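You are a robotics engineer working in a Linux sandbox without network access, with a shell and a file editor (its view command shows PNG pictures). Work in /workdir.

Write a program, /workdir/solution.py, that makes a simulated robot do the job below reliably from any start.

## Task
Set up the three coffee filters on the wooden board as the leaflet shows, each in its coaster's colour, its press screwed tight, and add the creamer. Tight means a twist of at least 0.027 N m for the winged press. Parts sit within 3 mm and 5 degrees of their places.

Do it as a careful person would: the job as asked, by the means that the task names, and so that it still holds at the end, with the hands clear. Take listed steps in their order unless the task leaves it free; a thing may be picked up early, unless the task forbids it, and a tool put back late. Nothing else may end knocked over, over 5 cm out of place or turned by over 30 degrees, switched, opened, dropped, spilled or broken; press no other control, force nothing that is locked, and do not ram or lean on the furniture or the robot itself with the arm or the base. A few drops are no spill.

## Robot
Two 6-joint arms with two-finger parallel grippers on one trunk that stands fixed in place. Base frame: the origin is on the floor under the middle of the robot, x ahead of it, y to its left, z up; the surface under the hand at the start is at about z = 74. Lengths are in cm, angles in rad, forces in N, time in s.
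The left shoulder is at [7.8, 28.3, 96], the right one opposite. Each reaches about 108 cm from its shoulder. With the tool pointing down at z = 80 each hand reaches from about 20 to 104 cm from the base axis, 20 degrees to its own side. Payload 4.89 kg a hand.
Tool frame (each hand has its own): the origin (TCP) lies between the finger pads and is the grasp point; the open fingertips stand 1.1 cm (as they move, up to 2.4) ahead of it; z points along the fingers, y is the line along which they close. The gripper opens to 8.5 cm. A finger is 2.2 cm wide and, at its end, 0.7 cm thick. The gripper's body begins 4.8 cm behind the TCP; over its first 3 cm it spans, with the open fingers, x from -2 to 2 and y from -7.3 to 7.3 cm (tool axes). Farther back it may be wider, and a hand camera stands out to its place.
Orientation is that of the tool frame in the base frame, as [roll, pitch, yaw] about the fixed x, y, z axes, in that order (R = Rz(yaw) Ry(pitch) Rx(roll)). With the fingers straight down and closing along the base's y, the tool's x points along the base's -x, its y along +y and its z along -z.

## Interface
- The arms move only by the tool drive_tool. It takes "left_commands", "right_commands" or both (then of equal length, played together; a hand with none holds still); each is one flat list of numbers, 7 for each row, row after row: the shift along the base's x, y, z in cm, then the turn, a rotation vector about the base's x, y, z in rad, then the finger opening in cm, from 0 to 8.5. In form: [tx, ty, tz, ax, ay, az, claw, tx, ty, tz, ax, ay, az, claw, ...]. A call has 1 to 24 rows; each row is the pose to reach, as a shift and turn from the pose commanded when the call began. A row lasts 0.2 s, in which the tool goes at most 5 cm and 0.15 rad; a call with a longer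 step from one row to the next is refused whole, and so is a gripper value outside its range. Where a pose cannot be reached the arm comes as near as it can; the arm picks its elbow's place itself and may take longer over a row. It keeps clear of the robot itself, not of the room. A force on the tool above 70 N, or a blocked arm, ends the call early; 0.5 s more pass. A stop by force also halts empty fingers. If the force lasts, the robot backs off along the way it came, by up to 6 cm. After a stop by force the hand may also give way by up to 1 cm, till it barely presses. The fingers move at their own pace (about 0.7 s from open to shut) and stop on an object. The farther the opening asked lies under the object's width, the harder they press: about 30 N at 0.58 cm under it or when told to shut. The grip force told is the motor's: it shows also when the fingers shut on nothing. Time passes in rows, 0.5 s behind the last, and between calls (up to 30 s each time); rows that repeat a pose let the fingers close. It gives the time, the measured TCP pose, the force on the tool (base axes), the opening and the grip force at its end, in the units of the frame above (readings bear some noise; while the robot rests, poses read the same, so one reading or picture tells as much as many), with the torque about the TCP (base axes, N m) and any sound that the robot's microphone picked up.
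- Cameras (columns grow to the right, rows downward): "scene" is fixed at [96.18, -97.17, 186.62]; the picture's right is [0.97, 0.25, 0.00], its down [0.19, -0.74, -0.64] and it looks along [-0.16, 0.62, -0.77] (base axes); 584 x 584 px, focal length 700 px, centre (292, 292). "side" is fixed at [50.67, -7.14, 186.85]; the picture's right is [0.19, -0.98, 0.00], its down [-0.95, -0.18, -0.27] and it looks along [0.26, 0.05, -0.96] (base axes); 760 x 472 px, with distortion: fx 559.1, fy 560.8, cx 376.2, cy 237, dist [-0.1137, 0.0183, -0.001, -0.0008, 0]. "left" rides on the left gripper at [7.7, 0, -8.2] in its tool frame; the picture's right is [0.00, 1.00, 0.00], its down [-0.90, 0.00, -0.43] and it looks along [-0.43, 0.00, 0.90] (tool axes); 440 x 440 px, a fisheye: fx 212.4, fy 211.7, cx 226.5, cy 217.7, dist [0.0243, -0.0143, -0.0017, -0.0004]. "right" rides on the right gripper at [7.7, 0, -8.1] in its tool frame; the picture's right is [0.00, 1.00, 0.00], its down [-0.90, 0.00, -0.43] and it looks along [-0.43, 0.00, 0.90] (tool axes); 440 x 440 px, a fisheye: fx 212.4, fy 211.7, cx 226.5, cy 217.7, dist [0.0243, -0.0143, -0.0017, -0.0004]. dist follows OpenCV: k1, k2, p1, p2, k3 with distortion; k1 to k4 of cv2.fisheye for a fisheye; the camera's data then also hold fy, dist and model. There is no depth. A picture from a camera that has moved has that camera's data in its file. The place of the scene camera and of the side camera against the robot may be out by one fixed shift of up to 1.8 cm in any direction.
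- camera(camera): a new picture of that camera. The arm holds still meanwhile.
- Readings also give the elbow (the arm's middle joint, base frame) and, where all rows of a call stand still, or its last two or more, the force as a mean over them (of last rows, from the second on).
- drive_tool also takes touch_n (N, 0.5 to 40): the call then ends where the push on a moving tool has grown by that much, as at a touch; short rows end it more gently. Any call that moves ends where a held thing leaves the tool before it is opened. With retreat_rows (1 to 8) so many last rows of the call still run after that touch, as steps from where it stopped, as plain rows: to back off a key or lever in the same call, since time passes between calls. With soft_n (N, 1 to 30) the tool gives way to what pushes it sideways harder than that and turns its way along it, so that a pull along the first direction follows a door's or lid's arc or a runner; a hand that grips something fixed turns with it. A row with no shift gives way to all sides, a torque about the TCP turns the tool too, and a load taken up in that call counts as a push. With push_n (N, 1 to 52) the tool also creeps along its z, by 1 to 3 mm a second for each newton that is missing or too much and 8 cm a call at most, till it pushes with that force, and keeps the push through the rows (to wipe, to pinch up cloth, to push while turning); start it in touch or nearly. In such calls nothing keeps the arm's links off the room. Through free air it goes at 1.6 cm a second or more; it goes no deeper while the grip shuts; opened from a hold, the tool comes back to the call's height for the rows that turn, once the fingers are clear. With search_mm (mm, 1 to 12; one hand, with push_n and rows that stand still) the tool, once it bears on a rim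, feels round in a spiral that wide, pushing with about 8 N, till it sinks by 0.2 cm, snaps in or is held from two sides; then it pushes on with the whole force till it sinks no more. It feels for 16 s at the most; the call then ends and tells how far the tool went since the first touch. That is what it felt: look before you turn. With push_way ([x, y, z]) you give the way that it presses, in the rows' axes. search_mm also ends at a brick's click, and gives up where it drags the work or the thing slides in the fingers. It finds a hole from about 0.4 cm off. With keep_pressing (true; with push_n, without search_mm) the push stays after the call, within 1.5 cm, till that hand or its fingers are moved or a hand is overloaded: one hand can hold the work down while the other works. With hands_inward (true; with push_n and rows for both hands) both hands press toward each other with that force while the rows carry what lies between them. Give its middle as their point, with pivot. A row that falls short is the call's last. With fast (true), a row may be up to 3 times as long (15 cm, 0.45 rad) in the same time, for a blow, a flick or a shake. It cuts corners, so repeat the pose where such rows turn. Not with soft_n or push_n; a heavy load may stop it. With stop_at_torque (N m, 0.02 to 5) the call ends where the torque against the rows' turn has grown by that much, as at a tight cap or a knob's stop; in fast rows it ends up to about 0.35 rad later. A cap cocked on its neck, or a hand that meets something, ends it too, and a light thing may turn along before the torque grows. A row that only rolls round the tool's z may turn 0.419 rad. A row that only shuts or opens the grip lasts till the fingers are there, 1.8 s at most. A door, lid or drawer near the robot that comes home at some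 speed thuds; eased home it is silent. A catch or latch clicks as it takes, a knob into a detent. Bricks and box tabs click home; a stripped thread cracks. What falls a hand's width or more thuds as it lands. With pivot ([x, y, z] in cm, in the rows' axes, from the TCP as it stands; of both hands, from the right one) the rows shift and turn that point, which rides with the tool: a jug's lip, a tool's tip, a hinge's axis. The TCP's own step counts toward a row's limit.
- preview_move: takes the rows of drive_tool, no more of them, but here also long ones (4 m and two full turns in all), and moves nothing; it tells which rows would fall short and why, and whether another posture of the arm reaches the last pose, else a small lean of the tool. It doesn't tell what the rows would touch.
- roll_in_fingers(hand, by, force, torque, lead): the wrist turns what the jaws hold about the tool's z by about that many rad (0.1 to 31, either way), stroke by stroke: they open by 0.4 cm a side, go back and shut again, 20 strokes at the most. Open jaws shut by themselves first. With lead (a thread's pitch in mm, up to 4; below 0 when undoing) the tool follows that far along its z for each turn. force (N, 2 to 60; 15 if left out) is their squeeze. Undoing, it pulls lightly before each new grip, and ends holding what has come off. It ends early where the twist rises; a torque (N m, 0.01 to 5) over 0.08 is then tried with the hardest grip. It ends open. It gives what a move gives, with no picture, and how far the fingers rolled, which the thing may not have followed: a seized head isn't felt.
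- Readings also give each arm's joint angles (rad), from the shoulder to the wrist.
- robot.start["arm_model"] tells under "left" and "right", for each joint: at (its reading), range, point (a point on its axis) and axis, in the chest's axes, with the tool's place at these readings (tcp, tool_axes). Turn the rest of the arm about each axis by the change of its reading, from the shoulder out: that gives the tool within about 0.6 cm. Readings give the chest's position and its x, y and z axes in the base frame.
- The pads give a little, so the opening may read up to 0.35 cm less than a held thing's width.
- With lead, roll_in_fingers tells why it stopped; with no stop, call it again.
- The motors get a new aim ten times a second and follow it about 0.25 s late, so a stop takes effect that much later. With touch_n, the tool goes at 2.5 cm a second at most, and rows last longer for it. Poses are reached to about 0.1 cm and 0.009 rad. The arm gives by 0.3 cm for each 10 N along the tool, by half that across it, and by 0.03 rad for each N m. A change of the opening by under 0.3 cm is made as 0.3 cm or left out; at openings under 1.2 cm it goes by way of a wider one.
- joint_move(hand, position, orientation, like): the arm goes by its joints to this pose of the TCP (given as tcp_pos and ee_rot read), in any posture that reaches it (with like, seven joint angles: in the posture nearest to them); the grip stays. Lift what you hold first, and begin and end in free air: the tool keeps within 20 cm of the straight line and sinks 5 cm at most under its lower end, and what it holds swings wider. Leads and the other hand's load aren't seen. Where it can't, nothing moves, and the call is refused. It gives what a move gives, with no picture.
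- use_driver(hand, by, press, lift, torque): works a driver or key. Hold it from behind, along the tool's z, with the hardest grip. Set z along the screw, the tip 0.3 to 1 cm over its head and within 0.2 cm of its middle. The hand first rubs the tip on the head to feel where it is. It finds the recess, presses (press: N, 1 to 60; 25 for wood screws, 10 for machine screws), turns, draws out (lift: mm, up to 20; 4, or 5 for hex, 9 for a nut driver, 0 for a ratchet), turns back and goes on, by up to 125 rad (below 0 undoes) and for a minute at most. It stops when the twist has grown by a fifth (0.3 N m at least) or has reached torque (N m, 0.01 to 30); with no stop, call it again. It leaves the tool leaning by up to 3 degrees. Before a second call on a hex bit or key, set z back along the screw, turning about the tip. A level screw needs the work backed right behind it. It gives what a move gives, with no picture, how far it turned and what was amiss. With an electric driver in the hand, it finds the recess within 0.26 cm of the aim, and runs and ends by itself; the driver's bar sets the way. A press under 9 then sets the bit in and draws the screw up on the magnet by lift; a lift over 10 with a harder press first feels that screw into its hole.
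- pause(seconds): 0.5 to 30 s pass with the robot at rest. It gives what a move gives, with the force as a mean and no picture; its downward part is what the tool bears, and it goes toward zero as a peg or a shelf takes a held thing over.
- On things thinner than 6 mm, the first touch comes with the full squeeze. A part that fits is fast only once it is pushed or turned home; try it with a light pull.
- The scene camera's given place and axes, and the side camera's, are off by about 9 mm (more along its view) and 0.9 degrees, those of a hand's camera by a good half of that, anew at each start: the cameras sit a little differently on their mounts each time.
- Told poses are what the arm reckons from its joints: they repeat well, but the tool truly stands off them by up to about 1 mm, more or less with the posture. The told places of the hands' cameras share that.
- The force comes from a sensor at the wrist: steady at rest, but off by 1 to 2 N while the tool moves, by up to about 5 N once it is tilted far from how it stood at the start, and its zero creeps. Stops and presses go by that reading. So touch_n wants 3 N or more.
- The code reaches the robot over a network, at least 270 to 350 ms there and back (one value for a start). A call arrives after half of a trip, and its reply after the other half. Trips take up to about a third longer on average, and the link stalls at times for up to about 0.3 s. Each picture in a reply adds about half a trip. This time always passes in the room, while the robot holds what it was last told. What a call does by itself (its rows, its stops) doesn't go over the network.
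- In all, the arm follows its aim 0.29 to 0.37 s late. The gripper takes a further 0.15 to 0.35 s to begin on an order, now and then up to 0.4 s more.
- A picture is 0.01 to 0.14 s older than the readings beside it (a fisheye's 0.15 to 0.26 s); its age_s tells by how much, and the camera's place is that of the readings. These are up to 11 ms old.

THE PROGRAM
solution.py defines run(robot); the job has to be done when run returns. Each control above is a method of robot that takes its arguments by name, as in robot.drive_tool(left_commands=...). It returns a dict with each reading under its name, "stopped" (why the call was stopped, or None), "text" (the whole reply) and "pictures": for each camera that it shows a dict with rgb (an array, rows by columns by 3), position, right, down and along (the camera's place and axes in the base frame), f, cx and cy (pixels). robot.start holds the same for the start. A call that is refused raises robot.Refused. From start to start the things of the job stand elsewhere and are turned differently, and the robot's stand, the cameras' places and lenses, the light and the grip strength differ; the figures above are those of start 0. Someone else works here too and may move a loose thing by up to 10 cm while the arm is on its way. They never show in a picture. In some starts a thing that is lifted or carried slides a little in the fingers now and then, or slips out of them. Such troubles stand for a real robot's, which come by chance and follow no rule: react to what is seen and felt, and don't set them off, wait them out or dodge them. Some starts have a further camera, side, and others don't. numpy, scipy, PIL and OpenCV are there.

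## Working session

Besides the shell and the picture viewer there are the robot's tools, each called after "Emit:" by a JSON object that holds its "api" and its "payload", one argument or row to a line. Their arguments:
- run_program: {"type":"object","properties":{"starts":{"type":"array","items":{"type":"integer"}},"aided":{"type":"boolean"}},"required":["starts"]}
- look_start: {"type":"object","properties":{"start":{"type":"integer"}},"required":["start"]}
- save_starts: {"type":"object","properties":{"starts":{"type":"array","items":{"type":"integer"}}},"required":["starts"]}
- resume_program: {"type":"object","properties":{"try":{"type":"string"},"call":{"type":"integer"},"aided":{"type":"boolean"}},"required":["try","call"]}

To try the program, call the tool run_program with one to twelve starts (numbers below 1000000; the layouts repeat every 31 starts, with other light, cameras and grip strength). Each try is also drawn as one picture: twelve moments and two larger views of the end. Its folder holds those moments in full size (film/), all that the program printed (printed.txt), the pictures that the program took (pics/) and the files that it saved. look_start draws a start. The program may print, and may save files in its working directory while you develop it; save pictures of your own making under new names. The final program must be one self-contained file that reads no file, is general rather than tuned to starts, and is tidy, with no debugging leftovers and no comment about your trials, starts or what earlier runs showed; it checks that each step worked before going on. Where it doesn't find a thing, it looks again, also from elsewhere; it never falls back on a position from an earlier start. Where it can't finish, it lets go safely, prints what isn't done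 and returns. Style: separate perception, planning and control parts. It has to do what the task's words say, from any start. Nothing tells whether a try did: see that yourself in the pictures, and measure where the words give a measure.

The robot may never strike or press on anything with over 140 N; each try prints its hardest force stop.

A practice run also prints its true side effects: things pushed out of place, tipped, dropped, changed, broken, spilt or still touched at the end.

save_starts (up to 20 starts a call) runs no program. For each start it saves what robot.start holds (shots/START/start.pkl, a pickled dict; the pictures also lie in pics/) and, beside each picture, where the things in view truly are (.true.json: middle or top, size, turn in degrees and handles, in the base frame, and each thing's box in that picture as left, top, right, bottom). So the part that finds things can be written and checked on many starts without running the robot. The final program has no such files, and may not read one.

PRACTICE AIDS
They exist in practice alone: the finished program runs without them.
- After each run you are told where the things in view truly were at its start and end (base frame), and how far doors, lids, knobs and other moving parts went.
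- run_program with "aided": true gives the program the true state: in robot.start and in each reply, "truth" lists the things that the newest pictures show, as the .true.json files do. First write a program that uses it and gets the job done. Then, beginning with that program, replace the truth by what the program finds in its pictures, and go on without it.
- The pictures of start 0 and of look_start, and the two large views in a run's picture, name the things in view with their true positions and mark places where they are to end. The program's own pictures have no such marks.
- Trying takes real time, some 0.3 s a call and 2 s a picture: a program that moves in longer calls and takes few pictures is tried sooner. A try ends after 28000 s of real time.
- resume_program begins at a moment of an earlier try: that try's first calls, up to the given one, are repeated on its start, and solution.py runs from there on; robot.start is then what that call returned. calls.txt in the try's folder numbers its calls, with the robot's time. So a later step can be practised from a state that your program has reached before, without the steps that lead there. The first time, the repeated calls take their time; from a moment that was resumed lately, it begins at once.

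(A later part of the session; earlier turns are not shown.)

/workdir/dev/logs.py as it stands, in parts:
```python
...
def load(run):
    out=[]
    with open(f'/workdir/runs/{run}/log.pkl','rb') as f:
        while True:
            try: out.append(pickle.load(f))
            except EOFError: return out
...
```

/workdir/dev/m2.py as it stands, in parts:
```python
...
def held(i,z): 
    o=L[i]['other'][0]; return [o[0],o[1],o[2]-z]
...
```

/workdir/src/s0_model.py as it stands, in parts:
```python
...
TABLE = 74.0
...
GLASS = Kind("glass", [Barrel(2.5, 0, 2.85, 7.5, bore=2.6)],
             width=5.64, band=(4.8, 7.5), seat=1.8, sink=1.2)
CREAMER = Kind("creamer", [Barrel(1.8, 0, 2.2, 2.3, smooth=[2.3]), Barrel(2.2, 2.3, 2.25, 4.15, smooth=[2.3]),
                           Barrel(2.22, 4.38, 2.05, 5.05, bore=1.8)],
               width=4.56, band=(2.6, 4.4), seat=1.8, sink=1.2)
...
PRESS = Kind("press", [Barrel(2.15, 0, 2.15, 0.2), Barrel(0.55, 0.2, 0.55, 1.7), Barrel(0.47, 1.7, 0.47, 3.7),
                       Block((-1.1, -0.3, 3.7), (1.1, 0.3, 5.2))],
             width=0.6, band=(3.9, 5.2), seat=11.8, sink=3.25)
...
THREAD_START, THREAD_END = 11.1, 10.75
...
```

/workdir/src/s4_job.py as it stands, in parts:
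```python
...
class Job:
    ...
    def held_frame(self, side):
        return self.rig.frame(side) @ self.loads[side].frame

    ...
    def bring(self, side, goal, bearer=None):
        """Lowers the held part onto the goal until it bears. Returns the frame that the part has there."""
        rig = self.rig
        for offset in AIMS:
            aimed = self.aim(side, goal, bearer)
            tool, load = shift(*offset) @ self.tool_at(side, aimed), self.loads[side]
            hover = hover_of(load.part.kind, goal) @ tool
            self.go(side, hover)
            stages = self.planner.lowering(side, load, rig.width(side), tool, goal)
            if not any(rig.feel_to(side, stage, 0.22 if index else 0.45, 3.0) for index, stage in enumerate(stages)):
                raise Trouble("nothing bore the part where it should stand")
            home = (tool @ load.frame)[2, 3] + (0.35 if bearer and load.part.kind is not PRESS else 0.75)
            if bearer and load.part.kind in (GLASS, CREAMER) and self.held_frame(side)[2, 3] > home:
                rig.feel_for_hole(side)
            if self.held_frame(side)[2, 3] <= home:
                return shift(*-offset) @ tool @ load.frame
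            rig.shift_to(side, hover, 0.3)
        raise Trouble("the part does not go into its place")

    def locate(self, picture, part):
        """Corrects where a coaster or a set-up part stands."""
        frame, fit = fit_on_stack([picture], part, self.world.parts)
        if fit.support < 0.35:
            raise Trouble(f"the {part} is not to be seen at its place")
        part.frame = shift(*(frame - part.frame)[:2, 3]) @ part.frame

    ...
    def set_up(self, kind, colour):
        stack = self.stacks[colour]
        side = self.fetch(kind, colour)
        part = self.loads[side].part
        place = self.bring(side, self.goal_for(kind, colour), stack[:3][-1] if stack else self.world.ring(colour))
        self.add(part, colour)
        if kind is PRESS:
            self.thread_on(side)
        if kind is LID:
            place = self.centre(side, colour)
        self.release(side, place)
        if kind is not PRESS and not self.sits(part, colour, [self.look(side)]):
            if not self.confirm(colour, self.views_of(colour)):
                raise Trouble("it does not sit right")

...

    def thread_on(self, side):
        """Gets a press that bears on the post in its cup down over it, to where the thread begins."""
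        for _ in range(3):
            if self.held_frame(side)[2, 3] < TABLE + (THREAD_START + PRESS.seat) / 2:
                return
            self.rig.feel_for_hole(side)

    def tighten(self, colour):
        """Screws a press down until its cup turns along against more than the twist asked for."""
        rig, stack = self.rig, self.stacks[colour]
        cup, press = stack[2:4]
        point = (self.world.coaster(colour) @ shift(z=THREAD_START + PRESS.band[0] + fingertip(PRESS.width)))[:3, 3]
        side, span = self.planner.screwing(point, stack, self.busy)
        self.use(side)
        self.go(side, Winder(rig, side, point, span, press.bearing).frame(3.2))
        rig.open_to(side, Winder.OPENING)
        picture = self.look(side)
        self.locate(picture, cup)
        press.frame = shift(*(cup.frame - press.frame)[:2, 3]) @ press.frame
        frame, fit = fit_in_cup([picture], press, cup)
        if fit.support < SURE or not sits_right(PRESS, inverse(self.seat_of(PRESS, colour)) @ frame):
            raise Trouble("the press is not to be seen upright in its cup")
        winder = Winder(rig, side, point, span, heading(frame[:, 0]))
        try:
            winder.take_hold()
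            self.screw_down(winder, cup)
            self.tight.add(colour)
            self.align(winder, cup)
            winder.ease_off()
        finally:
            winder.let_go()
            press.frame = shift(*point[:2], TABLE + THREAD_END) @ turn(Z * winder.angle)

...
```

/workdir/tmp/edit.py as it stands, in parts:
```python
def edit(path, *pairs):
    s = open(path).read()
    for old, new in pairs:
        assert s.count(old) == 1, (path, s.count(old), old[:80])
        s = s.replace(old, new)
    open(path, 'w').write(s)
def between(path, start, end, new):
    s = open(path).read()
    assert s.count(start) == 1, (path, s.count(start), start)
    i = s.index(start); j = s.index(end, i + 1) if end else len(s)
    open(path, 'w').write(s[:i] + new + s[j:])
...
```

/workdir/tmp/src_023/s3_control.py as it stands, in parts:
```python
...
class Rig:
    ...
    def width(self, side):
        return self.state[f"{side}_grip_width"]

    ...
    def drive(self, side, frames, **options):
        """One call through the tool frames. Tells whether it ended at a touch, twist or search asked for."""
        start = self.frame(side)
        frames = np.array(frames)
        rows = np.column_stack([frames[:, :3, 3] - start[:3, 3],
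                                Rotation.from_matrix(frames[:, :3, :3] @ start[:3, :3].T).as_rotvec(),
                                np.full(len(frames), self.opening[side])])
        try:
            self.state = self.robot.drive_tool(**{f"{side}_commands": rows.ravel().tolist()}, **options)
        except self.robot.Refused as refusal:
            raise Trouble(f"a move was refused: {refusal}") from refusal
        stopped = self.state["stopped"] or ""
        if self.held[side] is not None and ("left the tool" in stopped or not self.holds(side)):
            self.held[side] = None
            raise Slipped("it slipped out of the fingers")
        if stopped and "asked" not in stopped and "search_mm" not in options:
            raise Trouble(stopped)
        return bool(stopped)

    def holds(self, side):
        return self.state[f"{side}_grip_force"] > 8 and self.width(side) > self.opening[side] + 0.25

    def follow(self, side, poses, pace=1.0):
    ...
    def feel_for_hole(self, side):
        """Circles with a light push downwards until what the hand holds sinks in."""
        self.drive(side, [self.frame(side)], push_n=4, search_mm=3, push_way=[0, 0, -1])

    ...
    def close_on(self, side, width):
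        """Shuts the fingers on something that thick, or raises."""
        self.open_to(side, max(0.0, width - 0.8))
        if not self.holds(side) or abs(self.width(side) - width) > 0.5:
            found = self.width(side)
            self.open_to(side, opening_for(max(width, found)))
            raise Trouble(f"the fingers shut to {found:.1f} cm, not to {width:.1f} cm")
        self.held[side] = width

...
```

```bash
cd /workdir && cat src/s1_perception.py
```

```text
from s0_model import *  # build: drop

# ============================================================================
# Perception
# ============================================================================

BALL = unit(np.array([way for way in itertools.product((-1.0, 0.0, 1.0), repeat=3) if any(way)])) * 1.05
FIELD = 57 * DEG
SURE = 0.42     # the share of an outline that must meet edges to prove that the thing is there


def ramp(values, low, high):
    return np.clip((values - low) / (high - low), 0, 1)


def sample(image, pixels):
    """The image at pixel positions of any shape (..., 2); zero outside it."""
    grid = pixels.reshape(-1, pixels.shape[-2], 2).astype(np.float32)
    return cv2.remap(image, grid[..., 0], grid[..., 1], cv2.INTER_LINEAR).reshape(pixels.shape[:-1] + image.shape[2:])


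class Picture:
    """A hand camera's picture, with what in it is robot, what is table, and the colour of each pixel."""

    def __init__(self, data, robot_pieces, mount, world):
        self.focal, self.centre = np.array([data["f"], data["fy"]]), np.array([data["cx"], data["cy"]])
        self.distortion = np.append(np.asarray(data["dist"])[::-1], 1.0)
        self.told = shift(*data["position"])
        self.told[:3, :3] = np.column_stack([data["right"], data["down"], data["along"]])
        self.rgb, self.shape = data["rgb"], data["rgb"].shape[:2]
        self.robot = [(centres[:, None] + radius * BALL).reshape(-1, 3) for centres, radius in robot_pieces]
        self.interpret(mount, world)

    def interpret(self, mount, world):
        """Reads the picture with what is now known of the camera's mount and of the table."""
        self.frame = self.told @ mount
        self.back, self.eye = inverse(self.frame), self.frame[:3, 3]
        offsets = (np.dstack(np.meshgrid(*map(np.arange, self.shape[::-1]))) - self.centre) / self.focal
        angles = np.linspace(0, 1.6, 400)
        angle = np.interp(np.linalg.norm(offsets, axis=-1), angles * np.polyval(self.distortion, angles ** 2), angles)
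        rays = np.dstack([unit(offsets) * np.sin(angle)[..., None], np.cos(angle)]) @ self.frame[:3, :3].T
        ground = self.eye + rays * ((TABLE - self.eye[2]) / np.minimum(rays[..., 2], -1e-3))[..., None]
        self.clear = (angle < FIELD) & ~self.silhouette(self.robot, 3)
        if world.board is None:
            self.board = np.zeros(self.shape, bool)
            self.table = self.clear & (np.abs(ground[..., 0] - 72) < 25) & (np.abs(ground[..., 1]) < 45)
        else:
            local = carry(inverse(world.board), ground)[..., :2]
            low, high = np.transpose(TABLE_SPAN)
            self.table = self.clear & ((local > low + 0.8) & (local < high - 0.8)).all(-1)
            self.board = self.clear & self.silhouette(world.board_clouds(), 2)
            self.table &= ~self.board & ~self.silhouette(world.leaflet_clouds(), 2)
        self.read_colours()

    def lens(self, points):
        """Pixels of points given in the camera's frame."""
        angle = np.arctan2(np.linalg.norm(points[..., :2], axis=-1), points[..., 2])
        radius = angle * np.polyval(self.distortion, np.minimum(angle, 1.2) ** 2)
        return unit(points[..., :2]) * radius[..., None] * self.focal + self.centre

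    def project(self, points):
        return self.lens(points @ self.back[:3, :3].T + self.back[:3, 3])

    def silhouette(self, clouds, grown=0):
        """The pixels that convex clouds of points cover, grown by so many pixels."""
        mask = np.zeros(self.shape, np.uint8)
        for cloud in clouds:
            local = carry(self.back, cloud)
            local = local[unit(local)[:, 2] > np.cos(85 * DEG)]
            if len(local) > 2:
                cv2.fillConvexPoly(mask, cv2.convexHull(np.round(self.lens(local) * 16).astype(np.int32)), 1, shift=4)
        return cv2.dilate(mask, np.ones((2 * grown + 1,) * 2)) > 0

    def covered(self, parts, grown=0):
        return self.silhouette([carry(part.frame, solid.corners) for part in parts for solid in part.kind.solids], grown)

    def read_colours(self):
        """Sorts pixels by how their hue differs from the table's, which takes out light and colour cast."""
        rgb = self.rgb.astype(np.float32) + 3
        smooth = np.log(cv2.GaussianBlur(rgb, (0, 0), 0.9))
        logs = np.dstack([smooth[..., 0] - smooth[..., 1], smooth[..., 2] - smooth[..., 1], smooth.mean(-1)])
        wood = np.median(logs[self.table if self.table.sum() > 500 else self.clear], axis=0)
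        self.image = cv2.GaussianBlur(rgb, (0, 0), 0.6) / np.float32(np.exp(wood[2]))
        self.hues = logs - wood
        red, blue = self.hues[..., 0], self.hues[..., 1]
        self.tints = {"red": ramp(red, 0.2, 0.4) * ramp(blue, -0.55, -0.3),
                      "gold": ramp(-blue, 0.22, 0.4),
                      "blue": ramp(blue - red, 0.7, 1.0)}
        self.tints["grey"] = ramp(blue - red, 0.06, 0.16) * (1 - self.tints["blue"])
        self.tints["grey"] *= np.where(self.board, ramp(self.hues[..., 2], -0.4, -0.15), 1)
        self.wood = np.clip(1 - sum(self.tints.values()), 0, 1)

    def sharpness(self, point):
        """Pixels per square cm of a level surface at the point; zero where the view is poor."""
        way = self.eye - point
        distance = np.linalg.norm(way)
        if way[2] < 0.35 * distance or not sample(self.clear.view(np.uint8), self.project(point + 2 * BALL)).any():
            return 0.0
        return self.focal.prod() * way[2] / distance ** 3


# A shape to be seen in a picture: its frame is in the camera's, and below the floor it is hidden.
Outline = namedtuple("Outline", "picture usable kind frame floor", defaults=[-1.0])
Fit = namedtuple("Fit", "values support count")


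def fit_edges(place, start, spread, reaches):
    """Moves outlines onto the edges in pictures.

    place(values) lists the outlines. spread: how far each value is expected to lie from its
    start. reaches: how far, in cm, each round looks for an edge. The support is the share of
    the outlines that met one.
    """
    values, prior = np.array(start, float), np.diag(1 / np.array(spread, float) ** 2)
    for reach in reaches:
        varied = [place(values + step) for step in 1e-4 * np.eye(len(values))]
        slopes, offsets, weights = [np.zeros((0, len(values)))], [np.zeros(0)], [np.zeros(0)]
        for index, (picture, usable, kind, frame, floor) in enumerate(place(values)):
            points, tangents = kind.outline(inverse(frame)[:3, 3])
            pixels = picture.lens(carry(frame, points))
            seen = (sample(usable.view(np.uint8), pixels) > 0) & (points[:, 2] > floor)
            if not seen.any():
                continue
            points, tangents, pixels = points[seen], tangents[seen], pixels[seen]
            normals = unit(picture.lens(carry(frame, points + 0.01 * tangents)) - pixels)[:, ::-1] * [-1, 1]
            scale = picture.focal[0] / np.linalg.norm(frame[:3, 3])
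            offset, weight = nearest_edges(picture.image, pixels, normals, max(0.9, reach * scale))
            slopes.append(np.column_stack([((picture.lens(carry(other[index].frame, points)) - pixels) * normals).sum(1)
                                           for other in varied]) / 1e-4)
            offsets.append(offset)
            weights.append(weight)
        slope, offset, weight = map(np.concatenate, (slopes, offsets, weights))
        values += np.linalg.solve(slope.T @ (slope * weight[:, None]) + prior,
                                  slope.T @ (weight * offset) - prior @ (values - start))
    return Fit(values, weight.mean() if len(weight) else 0.0, len(weight))


def nearest_edges(image, pixels, normals, reach):
    """Offsets along the normals to the best edge nearby, and how much to trust each."""
    steps = np.arange(-3 * reach - 1, 3 * reach + 1.01, 0.25)
    profiles = sample(image, pixels[:, None] + steps[:, None] * normals[:, None])
    change = np.linalg.norm(profiles[:, 6:] - profiles[:, :-6], axis=2)
    peaks = change[:, 1:-1] * ((change[:, 1:-1] >= change[:, 2:]) & (change[:, 1:-1] > change[:, :-2]))
    steps = steps[4:-4]
    scores = peaks ** 2 / (peaks ** 2 + 0.12 ** 2) * np.exp(-(steps / reach) ** 2 / 2)
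    return steps[scores.argmax(1)], scores.max(1)


def find_coasters(picture):
    """The board's frame and the colours of its three large coasters in their order, or None."""
    cell = 0.25
    xs, ys = np.arange(50, 100, cell), np.arange(-45, 45, cell)
    pixels = picture.project(np.dstack([*np.meshgrid(xs, ys, indexing="ij"),
                                        np.full((len(xs), len(ys)), TABLE + BOARD_HEIGHT + COASTER_HEIGHT)]))
    radius = np.hypot(*np.meshgrid(*[np.arange(-20, 21) * cell] * 2))
    ring, hole, round_it = (radius > 2.5) & (radius < 3.3), radius < 1.5, (radius > 4.2) & (radius < 5)
    template = ring / ring.sum() - hole / hole.sum() - round_it / round_it.sum()
    scores = {colour: cv2.dilate(cv2.filter2D(sample(picture.tints[colour] * picture.clear, pixels), -1, template),
                                 np.ones((3, 3))) for colour in COLOURS}
    best = (0.35, None)
    for angle, order in itertools.product(np.arange(-12, 13, 2) * DEG, itertools.permutations(COLOURS)):
        along = np.array([-np.sin(angle), np.cos(angle)]) / cell
        row = [np.roll(scores[colour], np.round(-place * along).astype(int), (0, 1))
               for colour, place in zip(order, COASTER_PLACES)]
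        total = (np.min(row, axis=0) + np.mean(row, axis=0)) / 2
        i, j = np.unravel_index(total.argmax(), total.shape)
        if total[i, j] > best[0]:
            best = (total[i, j], (shift(xs[i], ys[j], TABLE) @ turn(Z * angle), order))
    return best[1]


def calibrate(pictures, board):
    """The true mounts of the hand cameras and the board's frame, from views of the coasters."""
    sides = list(pictures)
    coasters = [(COASTER, y) for y in COASTER_PLACES] + [(SMALL_COASTER, CREAMER_PLACE)]

    def unpack(values):
        return (board @ shift(*values[:2]) @ turn(Z * values[2]),
                {side: nudge(values[3 + 6 * i:]) for i, side in enumerate(sides)})

    def place(values):
        frame, mounts = unpack(values)
        seen = [(picture, inverse(picture.told @ mounts[side]) @ frame) for side in sides for picture in pictures[side]]
        return [Outline(picture, picture.clear, kind, local @ shift(0, y, BOARD_HEIGHT))
                for picture, local in seen for kind, y in coasters]

    spread = [1.0, 1.0, 0.05] + ([0.4] * 3 + [0.008] * 3) * len(sides)
    fit = fit_edges(place, np.zeros(len(spread)), spread, (1.0, 1.0, 0.8, 0.8, 0.6, 0.6, 0.35, 0.35, 0.2, 0.15, 0.1, 0.1))
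    return (*unpack(fit.values), fit.support)


def find_leaflet(pictures, board):
    """The frame under the middle of the leaflet's lower edge: paper just inside its border, wood just outside."""
    def border(inset):
        half = LEAFLET_WIDTH / 2 - inset
        flat = ([(y, inset) for y in np.linspace(-18, 18, 13)]
                + [(y, up) for y in (-half, half) for up in np.linspace(2, 14, 6)])
        return np.array([(up * np.sin(LEAFLET_LEAN), y, LEAFLET_FOOT + up * np.cos(LEAFLET_LEAN)) for y, up in flat])

    frame = board @ shift(x=25)
    for step, count in ((2.5, 4), (1.0, 3), (0.4, 3)):
        steps = np.arange(-count, count + 1) * step
        frames = np.array([frame @ shift(x, y) @ turn(Z * angle * 1.5 * DEG)
                           for x, y, angle in itertools.product(steps, repeat=3)])
        score = sum(sign * sample((2 * picture.wood - 1) * picture.table,
                                  picture.project(carry(frames, border(-sign * step)))).sum(1)
                    for picture in pictures for sign in (-1, 1))
        frame = frames[score.argmax()]
    return frame


Sighting = namedtuple("Sighting", "gain quality kind frame")
CELL = 0.2


def evidence(picture, colour, others):
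    """Per pixel: 1 where it has the colour, -1 where it is bare table, 0 where it tells nothing."""
    return (picture.tints[colour] - picture.wood) * (picture.table & ~picture.covered(others, 2))


def evidence_anywhere(picture, colour, others):
    """The same, also on the board and in front of things of another colour."""
    alike = [other for other in others if other.colour == colour or (colour == "grey" and other.kind in RESTS)]
    values = picture.tints[colour] - picture.wood * ~picture.covered(others, 2)
    return values * ((picture.table | picture.board) & ~picture.covered(alike, 2))


def best_views(pictures, point, count):
    ranked = sorted(((picture.sharpness(point), index) for index, picture in enumerate(pictures)), reverse=True)
    return [index for sharpness, index in ranked[:count] if sharpness > 0]


def template(kind, frame, eye, half):
    """The silhouette that the eye sees on the level z = 0, in cells: 1 where it shows the thing's colour.

    A polished press mirrors the table in the faces that throw the view downwards; they are 2.
    """
    def cells(points):
        flat = eye + (points - eye) * eye[2] / np.maximum(eye[2] - points[..., 2:], 2.0)
        return np.round((flat[..., :2] / CELL + half) * 16).astype(np.int32)

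    layers = np.zeros((2 * half + 1, 2 * half + 1), np.uint8)
    for solid in kind.solids if (eye - frame[:3, 3]) @ frame[:3, 2] > 0 else kind.solids[::-1]:
        cv2.fillConvexPoly(layers, cv2.convexHull(cells(carry(frame, solid.corners))), 1 + (kind is PRESS), shift=4)
        if kind is PRESS:
            facets = solid.facets @ frame[:3, :3].T + frame[:3, 3]
            normals = unit(np.cross(facets[:, 2] - facets[:, 0], facets[:, 3] - facets[:, 1]))
            sight = unit(eye - frame[:3, 3])
            facing = normals @ sight
            gleaming = (facing > 0) & (2 * facing * normals[:, 2] - sight[2] > 0.05)
            cv2.fillPoly(layers, list(cells(facets[gleaming])), 1, shift=4)
    return layers


def match_silhouettes(pictures, maps, kind, rests, spot, reach=3.0):
    """For each way the kind may rest near the spot: where its silhouettes fit the evidence best."""
    corners = carry(rests[0], kind.corners)
    level = corners[:, 2].mean()
    centre, span = np.append(spot, TABLE + level), int(reach / CELL)
    gains, areas = np.zeros((2, len(rests), 2 * span + 1, 2 * span + 1))
    for index in best_views(pictures, centre, 4):
        picture, eye = pictures[index], pictures[index].eye - centre
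        stretch = np.abs(corners[:, 2] - level).max() * (np.hypot(*eye[:2]) + 4) / max(eye[2] - level, 2.0)
        half = int(min(np.hypot(*corners[:, :2].T).max() + stretch + 0.5, 12) / CELL)
        steps = np.arange(-half - span, half + span + 1) * CELL
        patch = sample(maps[index], picture.project(centre + np.dstack(np.meshgrid(steps, steps, [0.0]))))
        mirrored = np.maximum(0.6 * patch, 0.06 * patch)
        weight = picture.sharpness(centre) * CELL ** 2
        for number, rest in enumerate(rests):
            layers = template(kind, shift(z=-level) @ rest, eye, half)
            for layer, values in ((1, patch), (2, mirrored))[:1 + (kind is PRESS)]:
                shape = (layers == layer).astype(np.float32)
                gains[number] += weight * cv2.matchTemplate(values, shape, cv2.TM_CCORR)
                areas[number] += weight * cv2.matchTemplate(np.abs(values), shape, cv2.TM_CCORR)
    found = []
    for rest, gain, area in zip(rests, gains, areas):
        peak = np.unravel_index(gain.argmax(), gain.shape)
        top = np.argwhere(gain >= gain[peak] - 0.03 * abs(gain[peak]))
        middle = top[np.abs(top - peak).max(1) <= 3].mean(0)[::-1]
        frame = shift(*(spot + (middle - span) * CELL), TABLE) @ rest
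        found.append(Sighting(gain[peak], gain[peak] / (area[peak] + 20), kind, frame))
    return found


def coloured_spots(pictures, maps, board, levels):
    """Places on the table over which, at one of the levels, the views agree that there is something of the colour."""
    cell, share = 0.5, 0.0
    xs, ys = np.meshgrid(*(np.arange(*span, cell) for span in TABLE_SPAN), indexing="ij")
    for level in levels:
        points = carry(board, np.dstack([xs, ys, np.full(xs.shape, level)]))
        total, weights = 0.0, 2.0
        for picture, values in zip(pictures, maps):
            way = picture.eye - points
            sharpness = picture.focal.prod() * np.maximum(way[..., 2], 0) / np.linalg.norm(way, axis=-1) ** 3
            values = sample(values, picture.project(points)) * sharpness
            total, weights = total + np.maximum(values, 0), weights + np.abs(values)
        possible = (level < 5) | (np.abs(xs) < BOARD_SPAN[0][1])
        share = np.maximum(share, cv2.GaussianBlur(ramp(total / weights, 0.3, 0.7) * possible, (0, 0), 1.2 / cell))
    peaks = np.argwhere((share >= cv2.dilate(share, np.ones((9, 9)))) & (share > 0.05))
    spots = []
    for peak in sorted(map(tuple, peaks), key=lambda peak: -share[peak]):
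        if all(np.linalg.norm(points[peak][:2] - spot) > 2.5 for spot in spots):
            spots.append(points[peak][:2])
    return spots[:8]


def in_front(picture, part, others):
    """The usable pixels for a part: no robot, and none of the parts that stand nearer to the camera."""
    distance = np.linalg.norm(part.middle - picture.eye)
    return picture.clear & ~picture.covered(
        [other for other in others if other is not part and np.linalg.norm(other.middle - picture.eye) < distance], 2)


def fit_loose(pictures, part, others, free=False):
    """Refines where a loose part stands or lies: on the table or, if free, at any height and tilt."""
    views = [(picture, in_front(picture, part, others)) for picture in pictures]
    spot = shift(*part.middle)
    rest = inverse(spot) @ part.frame

    def frame(values):
        return spot @ nudge(values) @ rest

    turning = 0.2 if part.kind is PRESS or part.lying else 1e-4
    spread = (0.5, 0.5, 0.4, 0.1, 0.1, turning) if free else (0.5, 0.5, 1e-4, 1e-5, 1e-5, turning)
    reaches = (0.5, 0.4, 0.3, 0.25) * free + (0.2, 0.15, 0.12, 0.08, 0.05)
    fit = fit_edges(lambda values: [Outline(picture, usable, part.kind, picture.back @ frame(values))
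                                    for picture, usable in views], np.zeros(6), spread, reaches)
    return frame(fit.values), fit


def turned_to_knobs(pictures, cup):
    """The cup's frame, turned about its axis to where its dark knobs stand out from what is beside them."""
    frames = np.array([cup.frame @ turn(Z * angle) for angle in np.arange(0, 360, 2) * DEG])
    points = carry(frames, np.array(list(itertools.product((2.85, 3.1, 3.35), (-0.2, 0, 0.2), (3.5, 3.8)))))
    back, tally = inverse(cup.frame), np.zeros((2, len(frames)))
    for picture in pictures:
        pixels = picture.project(points)
        hidden = CUP.solids[0].hides(carry(back, points).reshape(-1, 3), carry(back, picture.eye[None])[0])
        seen = ~hidden.reshape(len(frames), -1) * sample(picture.clear.view(np.uint8), pixels)
        hues = sample(picture.hues, pixels)
        strange = np.hypot(hues[..., 0] + 0.15, hues[..., 1] - 0.2) + 0.7 * hues[..., 2]
        beside = np.minimum(np.roll(strange, 9, 0), np.roll(strange, -9, 0))
        likeness = np.clip(beside - strange, -0.1, 0.6) - 0.5 * np.clip(strange, 0, 1)
        tally += [(likeness * seen).mean(1), seen.mean(1)]
    score, count = sum(np.roll(tally, step + half, 1) for step in range(-2, 3) for half in (0, 90))
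    lowest = points[..., 2].min(1)
    return frames[np.where(np.minimum(lowest, np.roll(lowest, 90)) > TABLE, score / (count + 1.5), -np.inf).argmax()]


def settle_on(pictures, sightings, colour, others, free=False):
    """Of rival sightings at one place, the part whose outline meets the most edges, and the share that does."""
    rivals = []
    for sighting in sorted(sightings, key=lambda sighting: -sighting.gain):
        alike = any(rival.kind is sighting.kind and rival.frame[:3, 2] @ sighting.frame[:3, 2] > 0.9
                    and abs(rival.frame[:3, 0] @ sighting.frame[:3, 0]) > 0.8
                    and abs(rival.frame[2, 3] - sighting.frame[2, 3]) < 1.0 for rival in rivals)
        if not rivals or (not alike and sighting.gain > 0.55 * rivals[0].gain and len(rivals) < (14 if free else 8)):
            rivals.append(sighting)
    best, best_support, best_score = None, 0.0, -np.inf
    for rival in rivals:
        part = Part(rival.kind, colour, rival.frame)
        views = [pictures[index] for index in best_views(pictures, part.middle, 3)]
        if len(views) < 1 + free:
            continue
        if part.kind is CUP:
            part.frame = turned_to_knobs(views, part)
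        part.frame, fit = fit_loose(views, part, others, free)
        score = fit.support + 0.3 * rival.gain / rivals[0].gain
        if fit.support > 0.25 and score > best_score:
            best, best_support, best_score = part, fit.support, score
            best.note = (round(rival.gain), round(rival.quality, 2), round(fit.support, 2), free)  # build: drop
    return best, best_support


def find_parts(pictures, world, wanted, fallen=False):
    """Those of the wanted (kind, colour) that the pictures show, beside the parts already known.

    fallen: whether they may lie anyhow, also on the board and on other things.
    The presses come last: they are faint, and would be seen in any other grey thing.
    """
    found, wanted = [], list(wanted)
    for colour, presses in [(colour, False) for colour in (*COLOURS, "grey")] + [("grey", True)]:
        while kinds := [kind for kind in RESTS if (kind, colour) in wanted and (kind is PRESS) == presses]:
            part = find_one(pictures, world, world.parts + found, kinds, colour, fallen)
            if part is None:
                break
            found.append(part)
            wanted.remove((part.kind, colour))
    return found


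def find_one(pictures, world, known, kinds, colour, fallen):
    """The clearest part of that colour, and of one of the kinds, that is not yet known; or None."""
    rings = [world.ring(tint) for tint in (*COLOURS, "grey")]
    maps = [evidence_anywhere(picture, colour, known + rings) if fallen else evidence(picture, colour, known)
            for picture in pictures]

    def sightings_at(spot, groups):
        seen = [sighting for kind in kinds for rests in groups(kind)
                for sighting in match_silhouettes(pictures, maps, kind, rests, spot)]
        least = max(25, 0.5 * max(sighting.gain for sighting in seen))
        return [sighting for sighting in seen if sighting.quality > (0.35 if sighting.kind is PRESS else 0.45)
                and sighting.gain > least and not any(overlap(sighting, part) for part in known)]

    spots = coloured_spots(pictures, maps, world.board, (1.4, 4, 7, 10, 13, 16) if fallen else (1.4,))
    places = [(spot, sightings_at(spot, lambda kind: RESTS[kind] + FALLEN[kind] * fallen)) for spot in spots]
    places.sort(key=lambda place: -max((sighting.gain for sighting in place[1]), default=0))
    best, best_support = None, 0.0
    for spot, sightings in places:
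        part, support = settle_on(pictures, sightings, colour, known)
        if support > best_support:
            best, best_support = part, support
        if best_support > (0.55 if fallen else 0):
            return best
    for spot in spots[:3] if fallen else ():
        sightings = sightings_at(spot, lambda kind: [rests for floor in world.floors(spot)
                                                     for rests in odd_rests(kind, floor)])
        part, support = settle_on(pictures, sightings, colour, known, free=True)
        if support - 0.1 > max(best_support, 0.25):
            best, best_support = part, support - 0.1
    return best


def overlap(sighting, part):
    gap = (sighting.frame @ shift(z=sighting.kind.height / 2))[:3, 3] - part.middle
    return (np.linalg.norm(gap[:2]) < 0.75 * (sighting.kind.radius + part.kind.radius)
            and abs(gap[2]) < (sighting.kind.height + part.kind.height) / 2 - 1.0)


def is_gone(picture, part, others):
    """Whether the picture clearly shows bare table, and no outline, where the part was."""
    if picture.sharpness(part.middle) < 25:
        return False
    values = evidence(picture, part.colour, [other for other in others if other is not part])
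    shown = np.abs(values[picture.covered([part])]).sum() / picture.sharpness(part.middle)
    sighting = match_silhouettes([picture], [values], part.kind, [rest_of(part)], part.middle[:2], 0.6)[0]
    return (shown > 2.0 * part.kind.radius ** 2 and sighting.quality < 0.25
            and fit_loose([picture], part, others)[1].support < 0.28)


def find_again(picture, part, others):
    """The frame of a loose part that is still about where it was, or None."""
    others = [other for other in others if other is not part]
    frame, fit = fit_loose([picture], part, others)
    if fit.support < SURE and part.on_table and picture.sharpness(part.middle):
        rests = all_round(rest_of(part), range(-30, 31, 6) if part.lying or part.kind is PRESS else [0])
        best = max(match_silhouettes([picture], [evidence(picture, part.colour, others)], part.kind, rests,
                                     part.middle[:2]), key=lambda sighting: sighting.gain)
        if best.quality < 0.35:
            return None
        frame, fit = max((frame, fit), fit_loose([picture], Part(part.kind, part.colour, best.frame), others),
                         key=lambda entry: entry[1].support)
    return frame if fit.support > 0.28 else None


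def fit_pose(views, kind, frame, axes, spread, starts=(np.zeros(6),), floor=-1.0, lead=0.04,
             reaches=(0.2, 0.15, 0.12, 0.08, 0.05, 0.05)):
    """Refines a frame by small shifts and turns along the given axes, from the best of several starts.

    views: pictures with their usable pixels. The first start is the expected one, and is kept unless
    another has more support by the lead.
    """
    def moved(values):
        return axes @ nudge(values) @ inverse(axes) @ frame

    def place(values):
        return [Outline(picture, usable, kind, picture.back @ moved(values), floor) for picture, usable in views]

    fits = [fit_edges(place, start, spread, reaches) for start in starts]
    fit = max(fits, key=lambda fit: fit.support + lead * (fit is fits[0]))
    return moved(fit.values), fit


def fit_in_hand(picture, tool, part, others):
    """The frame of the held part, which may have slid or swung between the pads; None if too little of it shows."""
    depths = np.append(np.arange(0, part.kind.sag, 0.35), -0.35)
    slides = [np.append(-depth * tool[2, :3], np.zeros(3)) for depth in depths]
    swings = [np.array([0, 0, 0, 0, angle * DEG, 0]) for angle in (-16, -8, 8, 16)]
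    frame, fit = fit_pose([(picture, in_front(picture, part, others))], part.kind, part.frame, tool,
                          (0.08, 0.05, 0.08, 0.002, 0.012, 0.002), slides + swings, lead=0.08)
    return frame if fit.support > 0.35 and fit.count > 45 else None


def fit_on_stack(pictures, part, others, loose=False):
    """The frame of a part on its coaster or stack; if loose, it may also sit high or askew."""
    spread = (0.3, 0.3, 0.25, 0.04, 0.04, 1e-4) if loose else (0.3, 0.3, 0.05, 1e-4, 1e-4, 1e-4)
    starts = [np.zeros(6)] + [np.append(step, np.zeros(3)) for step in circle(0.3, 0, 4)]
    if loose:
        starts += [np.array([0, 0, 0.4, *(0.14 * way[:2]), 0]) for way in circle(1, 0, 4)] + [0.9 * np.eye(6)[2]]
    floor = part.kind.sink - 0.05 if part.kind in (GLASS, CREAMER, PLATE, CUP) else -1.0
    return fit_pose([(picture, in_front(picture, part, others)) for picture in pictures], part.kind, part.frame,
                    shift(*part.frame[:3, 3]), spread, starts, floor)


def shows_colour(pictures, part, others):
    """Whether the part's silhouette is filled with its colour."""
    if part.colour == "grey":
        return True
    tints = [picture.tints[part.colour][picture.covered([part]) & in_front(picture, part, others)]
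             for picture in pictures]
    return np.concatenate(tints + [[0.0]]).mean() > 0.7


def fit_knobs(picture, cup, others):
    """The frame of a cup on its stack, with the heading that its knobs now have."""
    frame = fit_on_stack([picture], cup, others)[0]
    frame = turned_to_knobs([picture], Part(CUP, cup.colour, shift(*(frame - cup.frame)[:2, 3]) @ cup.frame))
    return fit_pose([(picture, in_front(picture, cup, others))], CUP, frame, shift(*frame[:3, 3]),
                    (0.1, 0.1, 1e-4, 1e-5, 1e-5, 0.1), floor=CUP.sink, reaches=(0.15, 0.1, 0.08, 0.05, 0.05))[0]


def fit_in_cup(pictures, press, cup):
    """The frame of a press that stands in a cup, with its wing at any heading."""
    opening = carry(cup.frame, circle(2.2, CUP.height, 20))
    above = carry(press.frame, np.vstack([circle(1.3, z, 12) for z in (3.6, 5.6)]))
    views = [(picture, picture.clear & picture.silhouette([opening, above])) for picture in pictures]
    starts = [np.array([0, 0, TABLE + level - press.frame[2, 3], 0, 0, angle * DEG])
              for level in (THREAD_START, THREAD_END, PRESS.seat) for angle in range(0, 180, 15)]
    return fit_pose(views, PRESS, press.frame, shift(*press.frame[:3, 3]), (0.1, 0.1, 0.2, 0.02, 0.02, 0.2), starts,
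                    reaches=(0.15, 0.1, 0.08, 0.05))


def sits_right(kind, offset):
    """Whether a part that stands so far off its seat is home; a press may be anywhere on its thread."""
    lowest = THREAD_END - PRESS.seat if kind is PRESS else 0.0
    return (np.linalg.norm(offset[:2, 3]) < 0.55 and lowest - 0.4 < offset[2, 3] < 0.35
            and tilt_of(offset) < 4.5 * DEG)
```

```bash
cd /workdir && cat build.py tmp/edit.py; cat src/s9_debug.py; ls runs | tail -30; ls dev tmp
```

```text
import sys,glob,re
files=sorted(glob.glob('/workdir/src/s[0-8]*.py'))+([] if 'final' in sys.argv else ['/workdir/src/s9_debug.py'])+[a for a in sys.argv[1:] if a.endswith('.py')]
parts=[''.join(l for l in open(f) if '# build: drop' not in l and not ('final' in sys.argv and '# debug' in l)).strip('\n') for f in files]
open('/workdir/solution.py','w').write('\n\n\n'.join(parts)+'\n')
print(sum(p.count('\n') for p in parts),'lines')
def edit(path, *pairs):
    s = open(path).read()
    for old, new in pairs:
        assert s.count(old) == 1, (path, s.count(old), old[:80])
        s = s.replace(old, new)
    open(path, 'w').write(s)
def between(path, start, end, new):
    s = open(path).read()
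    assert s.count(start) == 1, (path, s.count(start), start)
    i = s.index(start); j = s.index(end, i + 1) if end else len(s)
    open(path, 'w').write(s[:i] + new + s[j:])
M, P, L, C, J, D = ('/workdir/src/' + n for n in ('s0_model.py', 's1_perception.py', 's2_planning.py', 's3_control.py', 's4_job.py', 's9_debug.py'))
from s4_job import *  # build: drop
import pickle as _pickle, time as _time, sys as _sys, traceback as _tb
_run, _look, _photo, _drive = run, Job.look, Rig.photograph, Rig.drive
_LOG = []
_KIND = {"glass": GLASS, "plate": PLATE, "cup": CUP, "lid": LID, "creamer": CREAMER, "press": PRESS}
_STATE = dict(calls=0, rig=None)


def _note(*words):
    rig = _STATE["rig"]
    with open("trace.txt", "a") as f:
        print(f"[{_STATE['calls']:4d} {rig.state['time_s'] if rig else 0:7.1f}]", *words, file=f)


def _fault(error):
    if isinstance(error, _Abort):
        raise error
    if not isinstance(error, Trouble):
        print(_tb.format_exc())


class _Abort(BaseException):
    pass


def _where(depth=2):
    names, frame = [], _sys._getframe(depth)
    while frame and len(names) < 4:
        if not frame.f_code.co_name.startswith("_"):
            names.append(frame.f_code.co_name)
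        frame = frame.f_back
    return "<".join(names)


def _photograph(self, side):
    reply = self.robot.camera(camera=side)
    _STATE["calls"] += 1
    self.last_truth = reply.get("truth")
    self.last_data = reply["pictures"][side]
    return self.last_data


def _logged_drive(self, side, frames, **options):
    _STATE["rig"] = self
    _STATE["calls"] += 1
    if _STATE["calls"] > 2200:
        raise _Abort("too many calls")
    try:
        return _drive(self, side, frames, **options)
    finally:
        pose = ARMS[side].poses(self.frame(side)[None])[0]
        _note(side[0].upper(), len(frames), options or "", pose[:3].round(2), (pose[3:] / DEG).round(0), "w", self.opening[side].__round__(2), self.width(side),
              self.state[f"{side}_grip_force"], "F", self.force(side), "Tz", self.twist(side), (self.state["stopped"] or "")[:30],
              [l for l in self.state["text"].splitlines() if any(w in l for w in ("sound", "heard", "thud", "crack", "click", "microphone"))] or "", _where())


def _true_of(part, truth):
    best = None
    for t in truth or []:
        words = t["name"].split()
        if _KIND.get(words[-1]) is part.kind and part.colour in (words[0], "grey"):
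            d = np.array(t["centre"]) - part.middle
            if best is None or np.linalg.norm(d) < np.linalg.norm(best[0]):
                best = (d, t)
    return best


def _versus(label, part, truth):
    best = _true_of(part, truth)
    if best:
        _note("   TRUTH", label, part, "true-believed", best[0].round(2), "true", best[1]["centre"], "tilt", best[1]["tilt"], "/", round(tilt_of(part.frame) / DEG, 1),
              "yaw", best[1]["yaw"], "/", round(heading(part.frame[:, 0]) / DEG))


def _logged_look(self, side):
    picture = _look(self, side)
    record = dict(side=side, data=dict(self.rig.last_data), truth=self.rig.last_truth, mount=self.mounts[side],
                  frames={s: self.rig.frame(s) for s in SIDES}, widths={s: self.rig.width(s) for s in SIDES},
                  board=self.world.board, time=self.rig.state["time_s"], index=len(_LOG), where=_where(), colours=self.world.colours,
                  parts=[(p.kind.name, p.colour, p.frame, p.placed) for p in self.world.parts], leaflet=self.world.leaflet,
                  load=None if self.loads[side] is None else (self.loads[side].part.kind.name, self.loads[side].frame))
    _note("LOOK", len(_LOG), side, _where())
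    _LOG.append(None)
    with open("log.pkl", "ab") as f:
        _pickle.dump(record, f)
    return picture


_measure, _regrip, _fit_on_stack, _print = Job.measure_load, Job.regrip, fit_on_stack, print


def _logged_measure(self, side, picture):
    before = self.loads[side].frame
    result = _measure(self, side, picture)
    change = self.loads[side].frame @ inverse(before)
    _note("   LOAD moved", (self.loads[side].frame - before)[:3, 3].round(2), (Rotation.from_matrix(change[:3, :3]).as_rotvec() / DEG).round(1))
    _versus("load", self.loads[side].part, self.rig.last_truth)
    return result


def _logged_regrip(self, picture, part, tool, limit):
    try:
        return _regrip(self, picture, part, tool, limit)
    finally:
        _versus("regrip", part, self.rig.last_truth)


def fit_on_stack(pictures, part, others, **options):
    frame, fit = _fit_on_stack(pictures, part, others, **options)
    _note("   STACK", len(pictures), part, options, (frame - part.frame)[:3, 3].round(2), "support", round(fit.support, 2))
    _versus("stack", Part(part.kind, part.colour, frame), _STATE["rig"].last_truth)
    return frame, fit


_knobs, _fit_in_cup = Job.knobs, fit_in_cup


def _logged_knobs(self, side, cup):
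    result = _knobs(self, side, cup)
    _versus("knobs", cup, self.rig.last_truth)
    _versus("knobs", [s for s in self.stacks.values() if cup in s][0][3], self.rig.last_truth)
    return result


def fit_in_cup(pictures, press, cup):
    frame, fit = _fit_in_cup(pictures, press, cup)
    _note("   INCUP", frame[:3, 3].round(2), "support", round(fit.support, 2), fit.count)
    _versus("incup", Part(PRESS, "grey", frame), _STATE["rig"].last_truth)
    return frame, fit


Job.knobs = _logged_knobs


def print(*words, **options):
    if options or not str(words[0]).startswith(("done:", "SCREW")):
        _print(*words, **options)
    if not options:
        _note("PRINT", *words)


Rig.photograph, Rig.drive, Job.look, Job.measure_load, Job.regrip = _photograph, _logged_drive, _logged_look, _logged_measure, _logged_regrip


def run(robot):
    np.set_printoptions(suppress=True, linewidth=200)
    try:
        _run(robot)
    except (Exception, _Abort):
        print(_tb.format_exc())
    print("cpu", round(_time.process_time(), 1), "sim", _STATE["rig"].state["time_s"])
020_start11
020_start12
020_start3
020_start4
020_start6
020_start7
020_start8
021_start12
022_start12
023_start11
023_start13
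023_start14
023_start15
023_start16
023_start3
023_start7
023_start8
024_start17
024_start18
024_start19
024_start20
024_start21
024_start22
024_start23
024_start24
024_start25
024_start26
024_start27
024_start28
025_start27
dev:
cam.py
e1.py
e2.py
e3.py
e4.py
e4b.py
e5.py
e6.py
e7.py
e8.py
kin0.py
leaf.py
lib0.py
lids.py
loads.py
logs.py
m1.py
m2.py
m3.py
meas.py
mock.py
moves.py
plan_test.py
prep.py
shorts.py
slips.sh
t2.py
t3.py
t_board.py
t_cal.py
t_cream.py
t_cream2.py
t_gone.py
t_hand.py
t_knobs.py
t_knobs2.py
t_plan.py
t_reach.py
t_support.py
t_survey.py
t_why.py
tr.sh
v.py

tmp:
KL.pkl
a.png
cal_013_start1.pkl
cal_013_start2.pkl
cal_013_start3.pkl
cal_013_start4.pkl
cal_013_start5.pkl
cal_013_start6.pkl
cal_013_start7.pkl
cal_013_start8.pkl
cal_020_start10.pkl
cal_020_start11.pkl
cal_020_start12.pkl
edit.py
exp_cream.py
exp_lid.py
exp_press.py
exp_twist.py
mont.py
mount9_left.npy
mount9_right.npy
o1
o2
p1.py
p1.txt
p2.py
p2.txt
p3.py
p4.py
p5.py
p6.py
scatter.png
scene_0.png
scene_12.png
scene_18.png
scene_24.png
scene_30.png
scene_6.png
src_014
src_015
src_020
src_023
stats.py
```

```bash
cd /workdir/tmp && cat > p7.py <<'EOF'
from edit import *
edit(C,
 ('''("left the tool" in stopped or not self.holds(side)):''', '''("left the tool" in stopped or not self.holds(side, self.held[side])):'''),
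 ('''    def holds(self, side):
        return self.state[f"{side}_grip_force"] > 8 and self.width(side) > self.opening[side] + 0.25
''', '''    def holds(self, side, width):
        """Whether the fingers press on something about that thick, short of the opening asked."""
        return self.state[f"{side}_grip_force"] > 8 and self.width(side) > self.opening[side] + min(0.25, width / 4)
'''),
 ('''if not self.holds(side) or abs(self.width(side) - width) > 0.5:''', '''if not self.holds(side, width) or abs(self.width(side) - width) > 0.5:'''))
edit(J,
 ('''            if bearer and load.part.kind in (GLASS, CREAMER) and self.held_frame(side)[2, 3] > home:
                rig.feel_for_hole(side)
''', '''            if bearer and load.part.kind in (GLASS, CREAMER):
                self.work_in(side, home)
'''),
 ('''    def locate(self, picture, part):''', '''    def work_in(self, side, height):
        """Feels a part that has caught on a rim, or on the post in a cup, down until its foot is that low."""
        for _ in range(3):
            if self.held_frame(side)[2, 3] > height:
                self.rig.feel_for_hole(side)

    def locate(self, picture, part):'''),
 ('''            self.thread_on(side)
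''', '''            self.work_in(side, TABLE + (THREAD_START + PRESS.seat) / 2)
'''))
between(J, '    def thread_on(self, side):', '    def tighten(self, colour):', '')
EOF
python3 p7.py && cd .. && python3 build.py && grep -n "PRINT" runs/024_start23/trace.txt | head -40; grep -h "close_on" runs/024_start2*/trace.txt | awk '{for(i=1;i<=NF;i++) if($i=="w") print $(i+1), $(i+2), $(i+3)}' | sort | uniq -c | sort -k2,2n | head -50
```

```text
2378 lines
67:[  59   129.7] PRINT done: the glass of the red filter
92:[  76   164.2] PRINT done: the glass of the gold filter
118:[  94   205.4] PRINT done: the creamer
144:[ 112   247.3] PRINT done: the glass of the blue filter
170:[ 129   285.2] PRINT done: the drip plate of the red filter
195:[ 145   317.7] PRINT done: the drip plate of the gold filter
222:[ 163   358.9] PRINT done: the drip plate of the blue filter
249:[ 181   402.1] PRINT done: the cup of the red filter
275:[ 198   439.7] PRINT done: the cup of the gold filter
300:[ 214   476.1] PRINT done: the cup of the blue filter
355:[ 254   573.5] PRINT done: the press of the red filter
402:[ 288   644.2] PRINT SCREW 0 False 14.0
414:[ 295   658.0] PRINT SCREW 1 False 14.0
421:[ 297   660.7] PRINT SCREW -1 False 14.0
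433:[ 304   674.3] PRINT SCREW 84 False 14.0
442:[ 308   680.2] PRINT SCREW 89 True 14.0
463:[ 320   702.2] PRINT done: screwing the red filter's press tight
475:[ 329   720.9] PRINT trouble with the press of the gold filter: it slipped out of the fingers
500:[ 351   777.7] PRINT trouble with the press of the gold filter: it slipped out of the fingers
558:[ 398   902.5] PRINT done: the press of the gold filter
605:[ 432   973.3] PRINT SCREW 1 False 14.0
612:[ 434   976.1] PRINT SCREW 0 False 14.0
624:[ 441   989.9] PRINT SCREW 2 False 14.0
631:[ 443   992.6] PRINT SCREW 85 False 14.0
645:[ 452  1009.1] PRINT SCREW -89 True 14.0
661:[ 459  1019.6] PRINT done: screwing the gold filter's press tight
776:[ 549  1209.4] PRINT trouble with the press of the blue filter: the part could not be brought within reach
895:[ 643  1402.4] PRINT trouble with the press of the blue filter: the part could not be brought within reach
1014:[ 737  1594.5] PRINT trouble with the press of the blue filter: the part could not be brought within reach
1135:[ 833  1787.8] PRINT trouble with the press of the blue filter: the part could not be brought within reach
1246:[ 921  1966.9] PRINT trouble with the press of the blue filter: it slipped out of the fingers
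1376:[1026  2183.0] PRINT trouble with the press of the blue filter: the part could not be brought within reach
1410:[1051  2234.2] PRINT done: the lid of the red filter
1439:[1071  2277.4] PRINT done: the lid of the gold filter
1474:[1097  2332.5] PRINT NOT DONE: the press of the blue filter, and what comes after it there
1475:[1097  2332.5] PRINT cpu 158.4 sim 2332.5
      1 0.0 0.59 24.0
      1 0.0 0.59 24.4
      1 0.0 0.59 24.8
      1 0.0 0.59 32.3
      1 0.0 0.59 32.9
      1 0.0 0.59 33.0
      1 0.0 0.59 33.1
      1 0.0 0.59 33.4
      1 0.0 0.6 34.8
      1 0.0 0.6 35.2
      1 0.0 0.6 35.3
      1 0.0 0.6 35.8
      1 0.0 0.6 36.1
      1 0.0 0.6 36.7
      1 0.0 0.61 23.9
      1 0.0 0.61 24.0
      1 0.0 0.61 24.1
      1 0.0 0.61 24.3
      1 0.0 0.61 25.3
      1 0.0 0.61 25.4
      1 0.0 0.61 25.6
      1 0.0 0.61 26.8
      1 0.0 0.61 27.0
      1 0.0 0.61 27.1
      1 0.0 0.61 28.1
      1 0.0 0.61 28.3
      1 0.0 0.61 28.7
      1 0.0 0.61 37.8
      1 0.0 0.61 38.9
      1 0.0 0.8 29.1
      1 0.0 0.8 37.5
      1 0.0 0.85 28.4
      1 0.0 0.87 25.8
      2 0.0 0.59 24.3
      2 0.0 0.59 24.7
      2 0.0 0.6 34.9
      2 0.0 0.6 35.0
      2 0.0 0.6 35.7
      2 0.0 0.6 35.9
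      2 0.0 0.6 36.3
      2 0.0 0.6 36.8
      2 0.0 0.61 24.4
      2 0.0 0.61 24.9
      2 0.0 0.61 25.0
      2 0.0 0.61 25.1
      2 0.0 0.61 38.4
      2 0.0 0.61 38.8
      3 0.0 0.59 24.5
      3 0.0 0.59 32.2
      3 0.0 0.59 32.7
```

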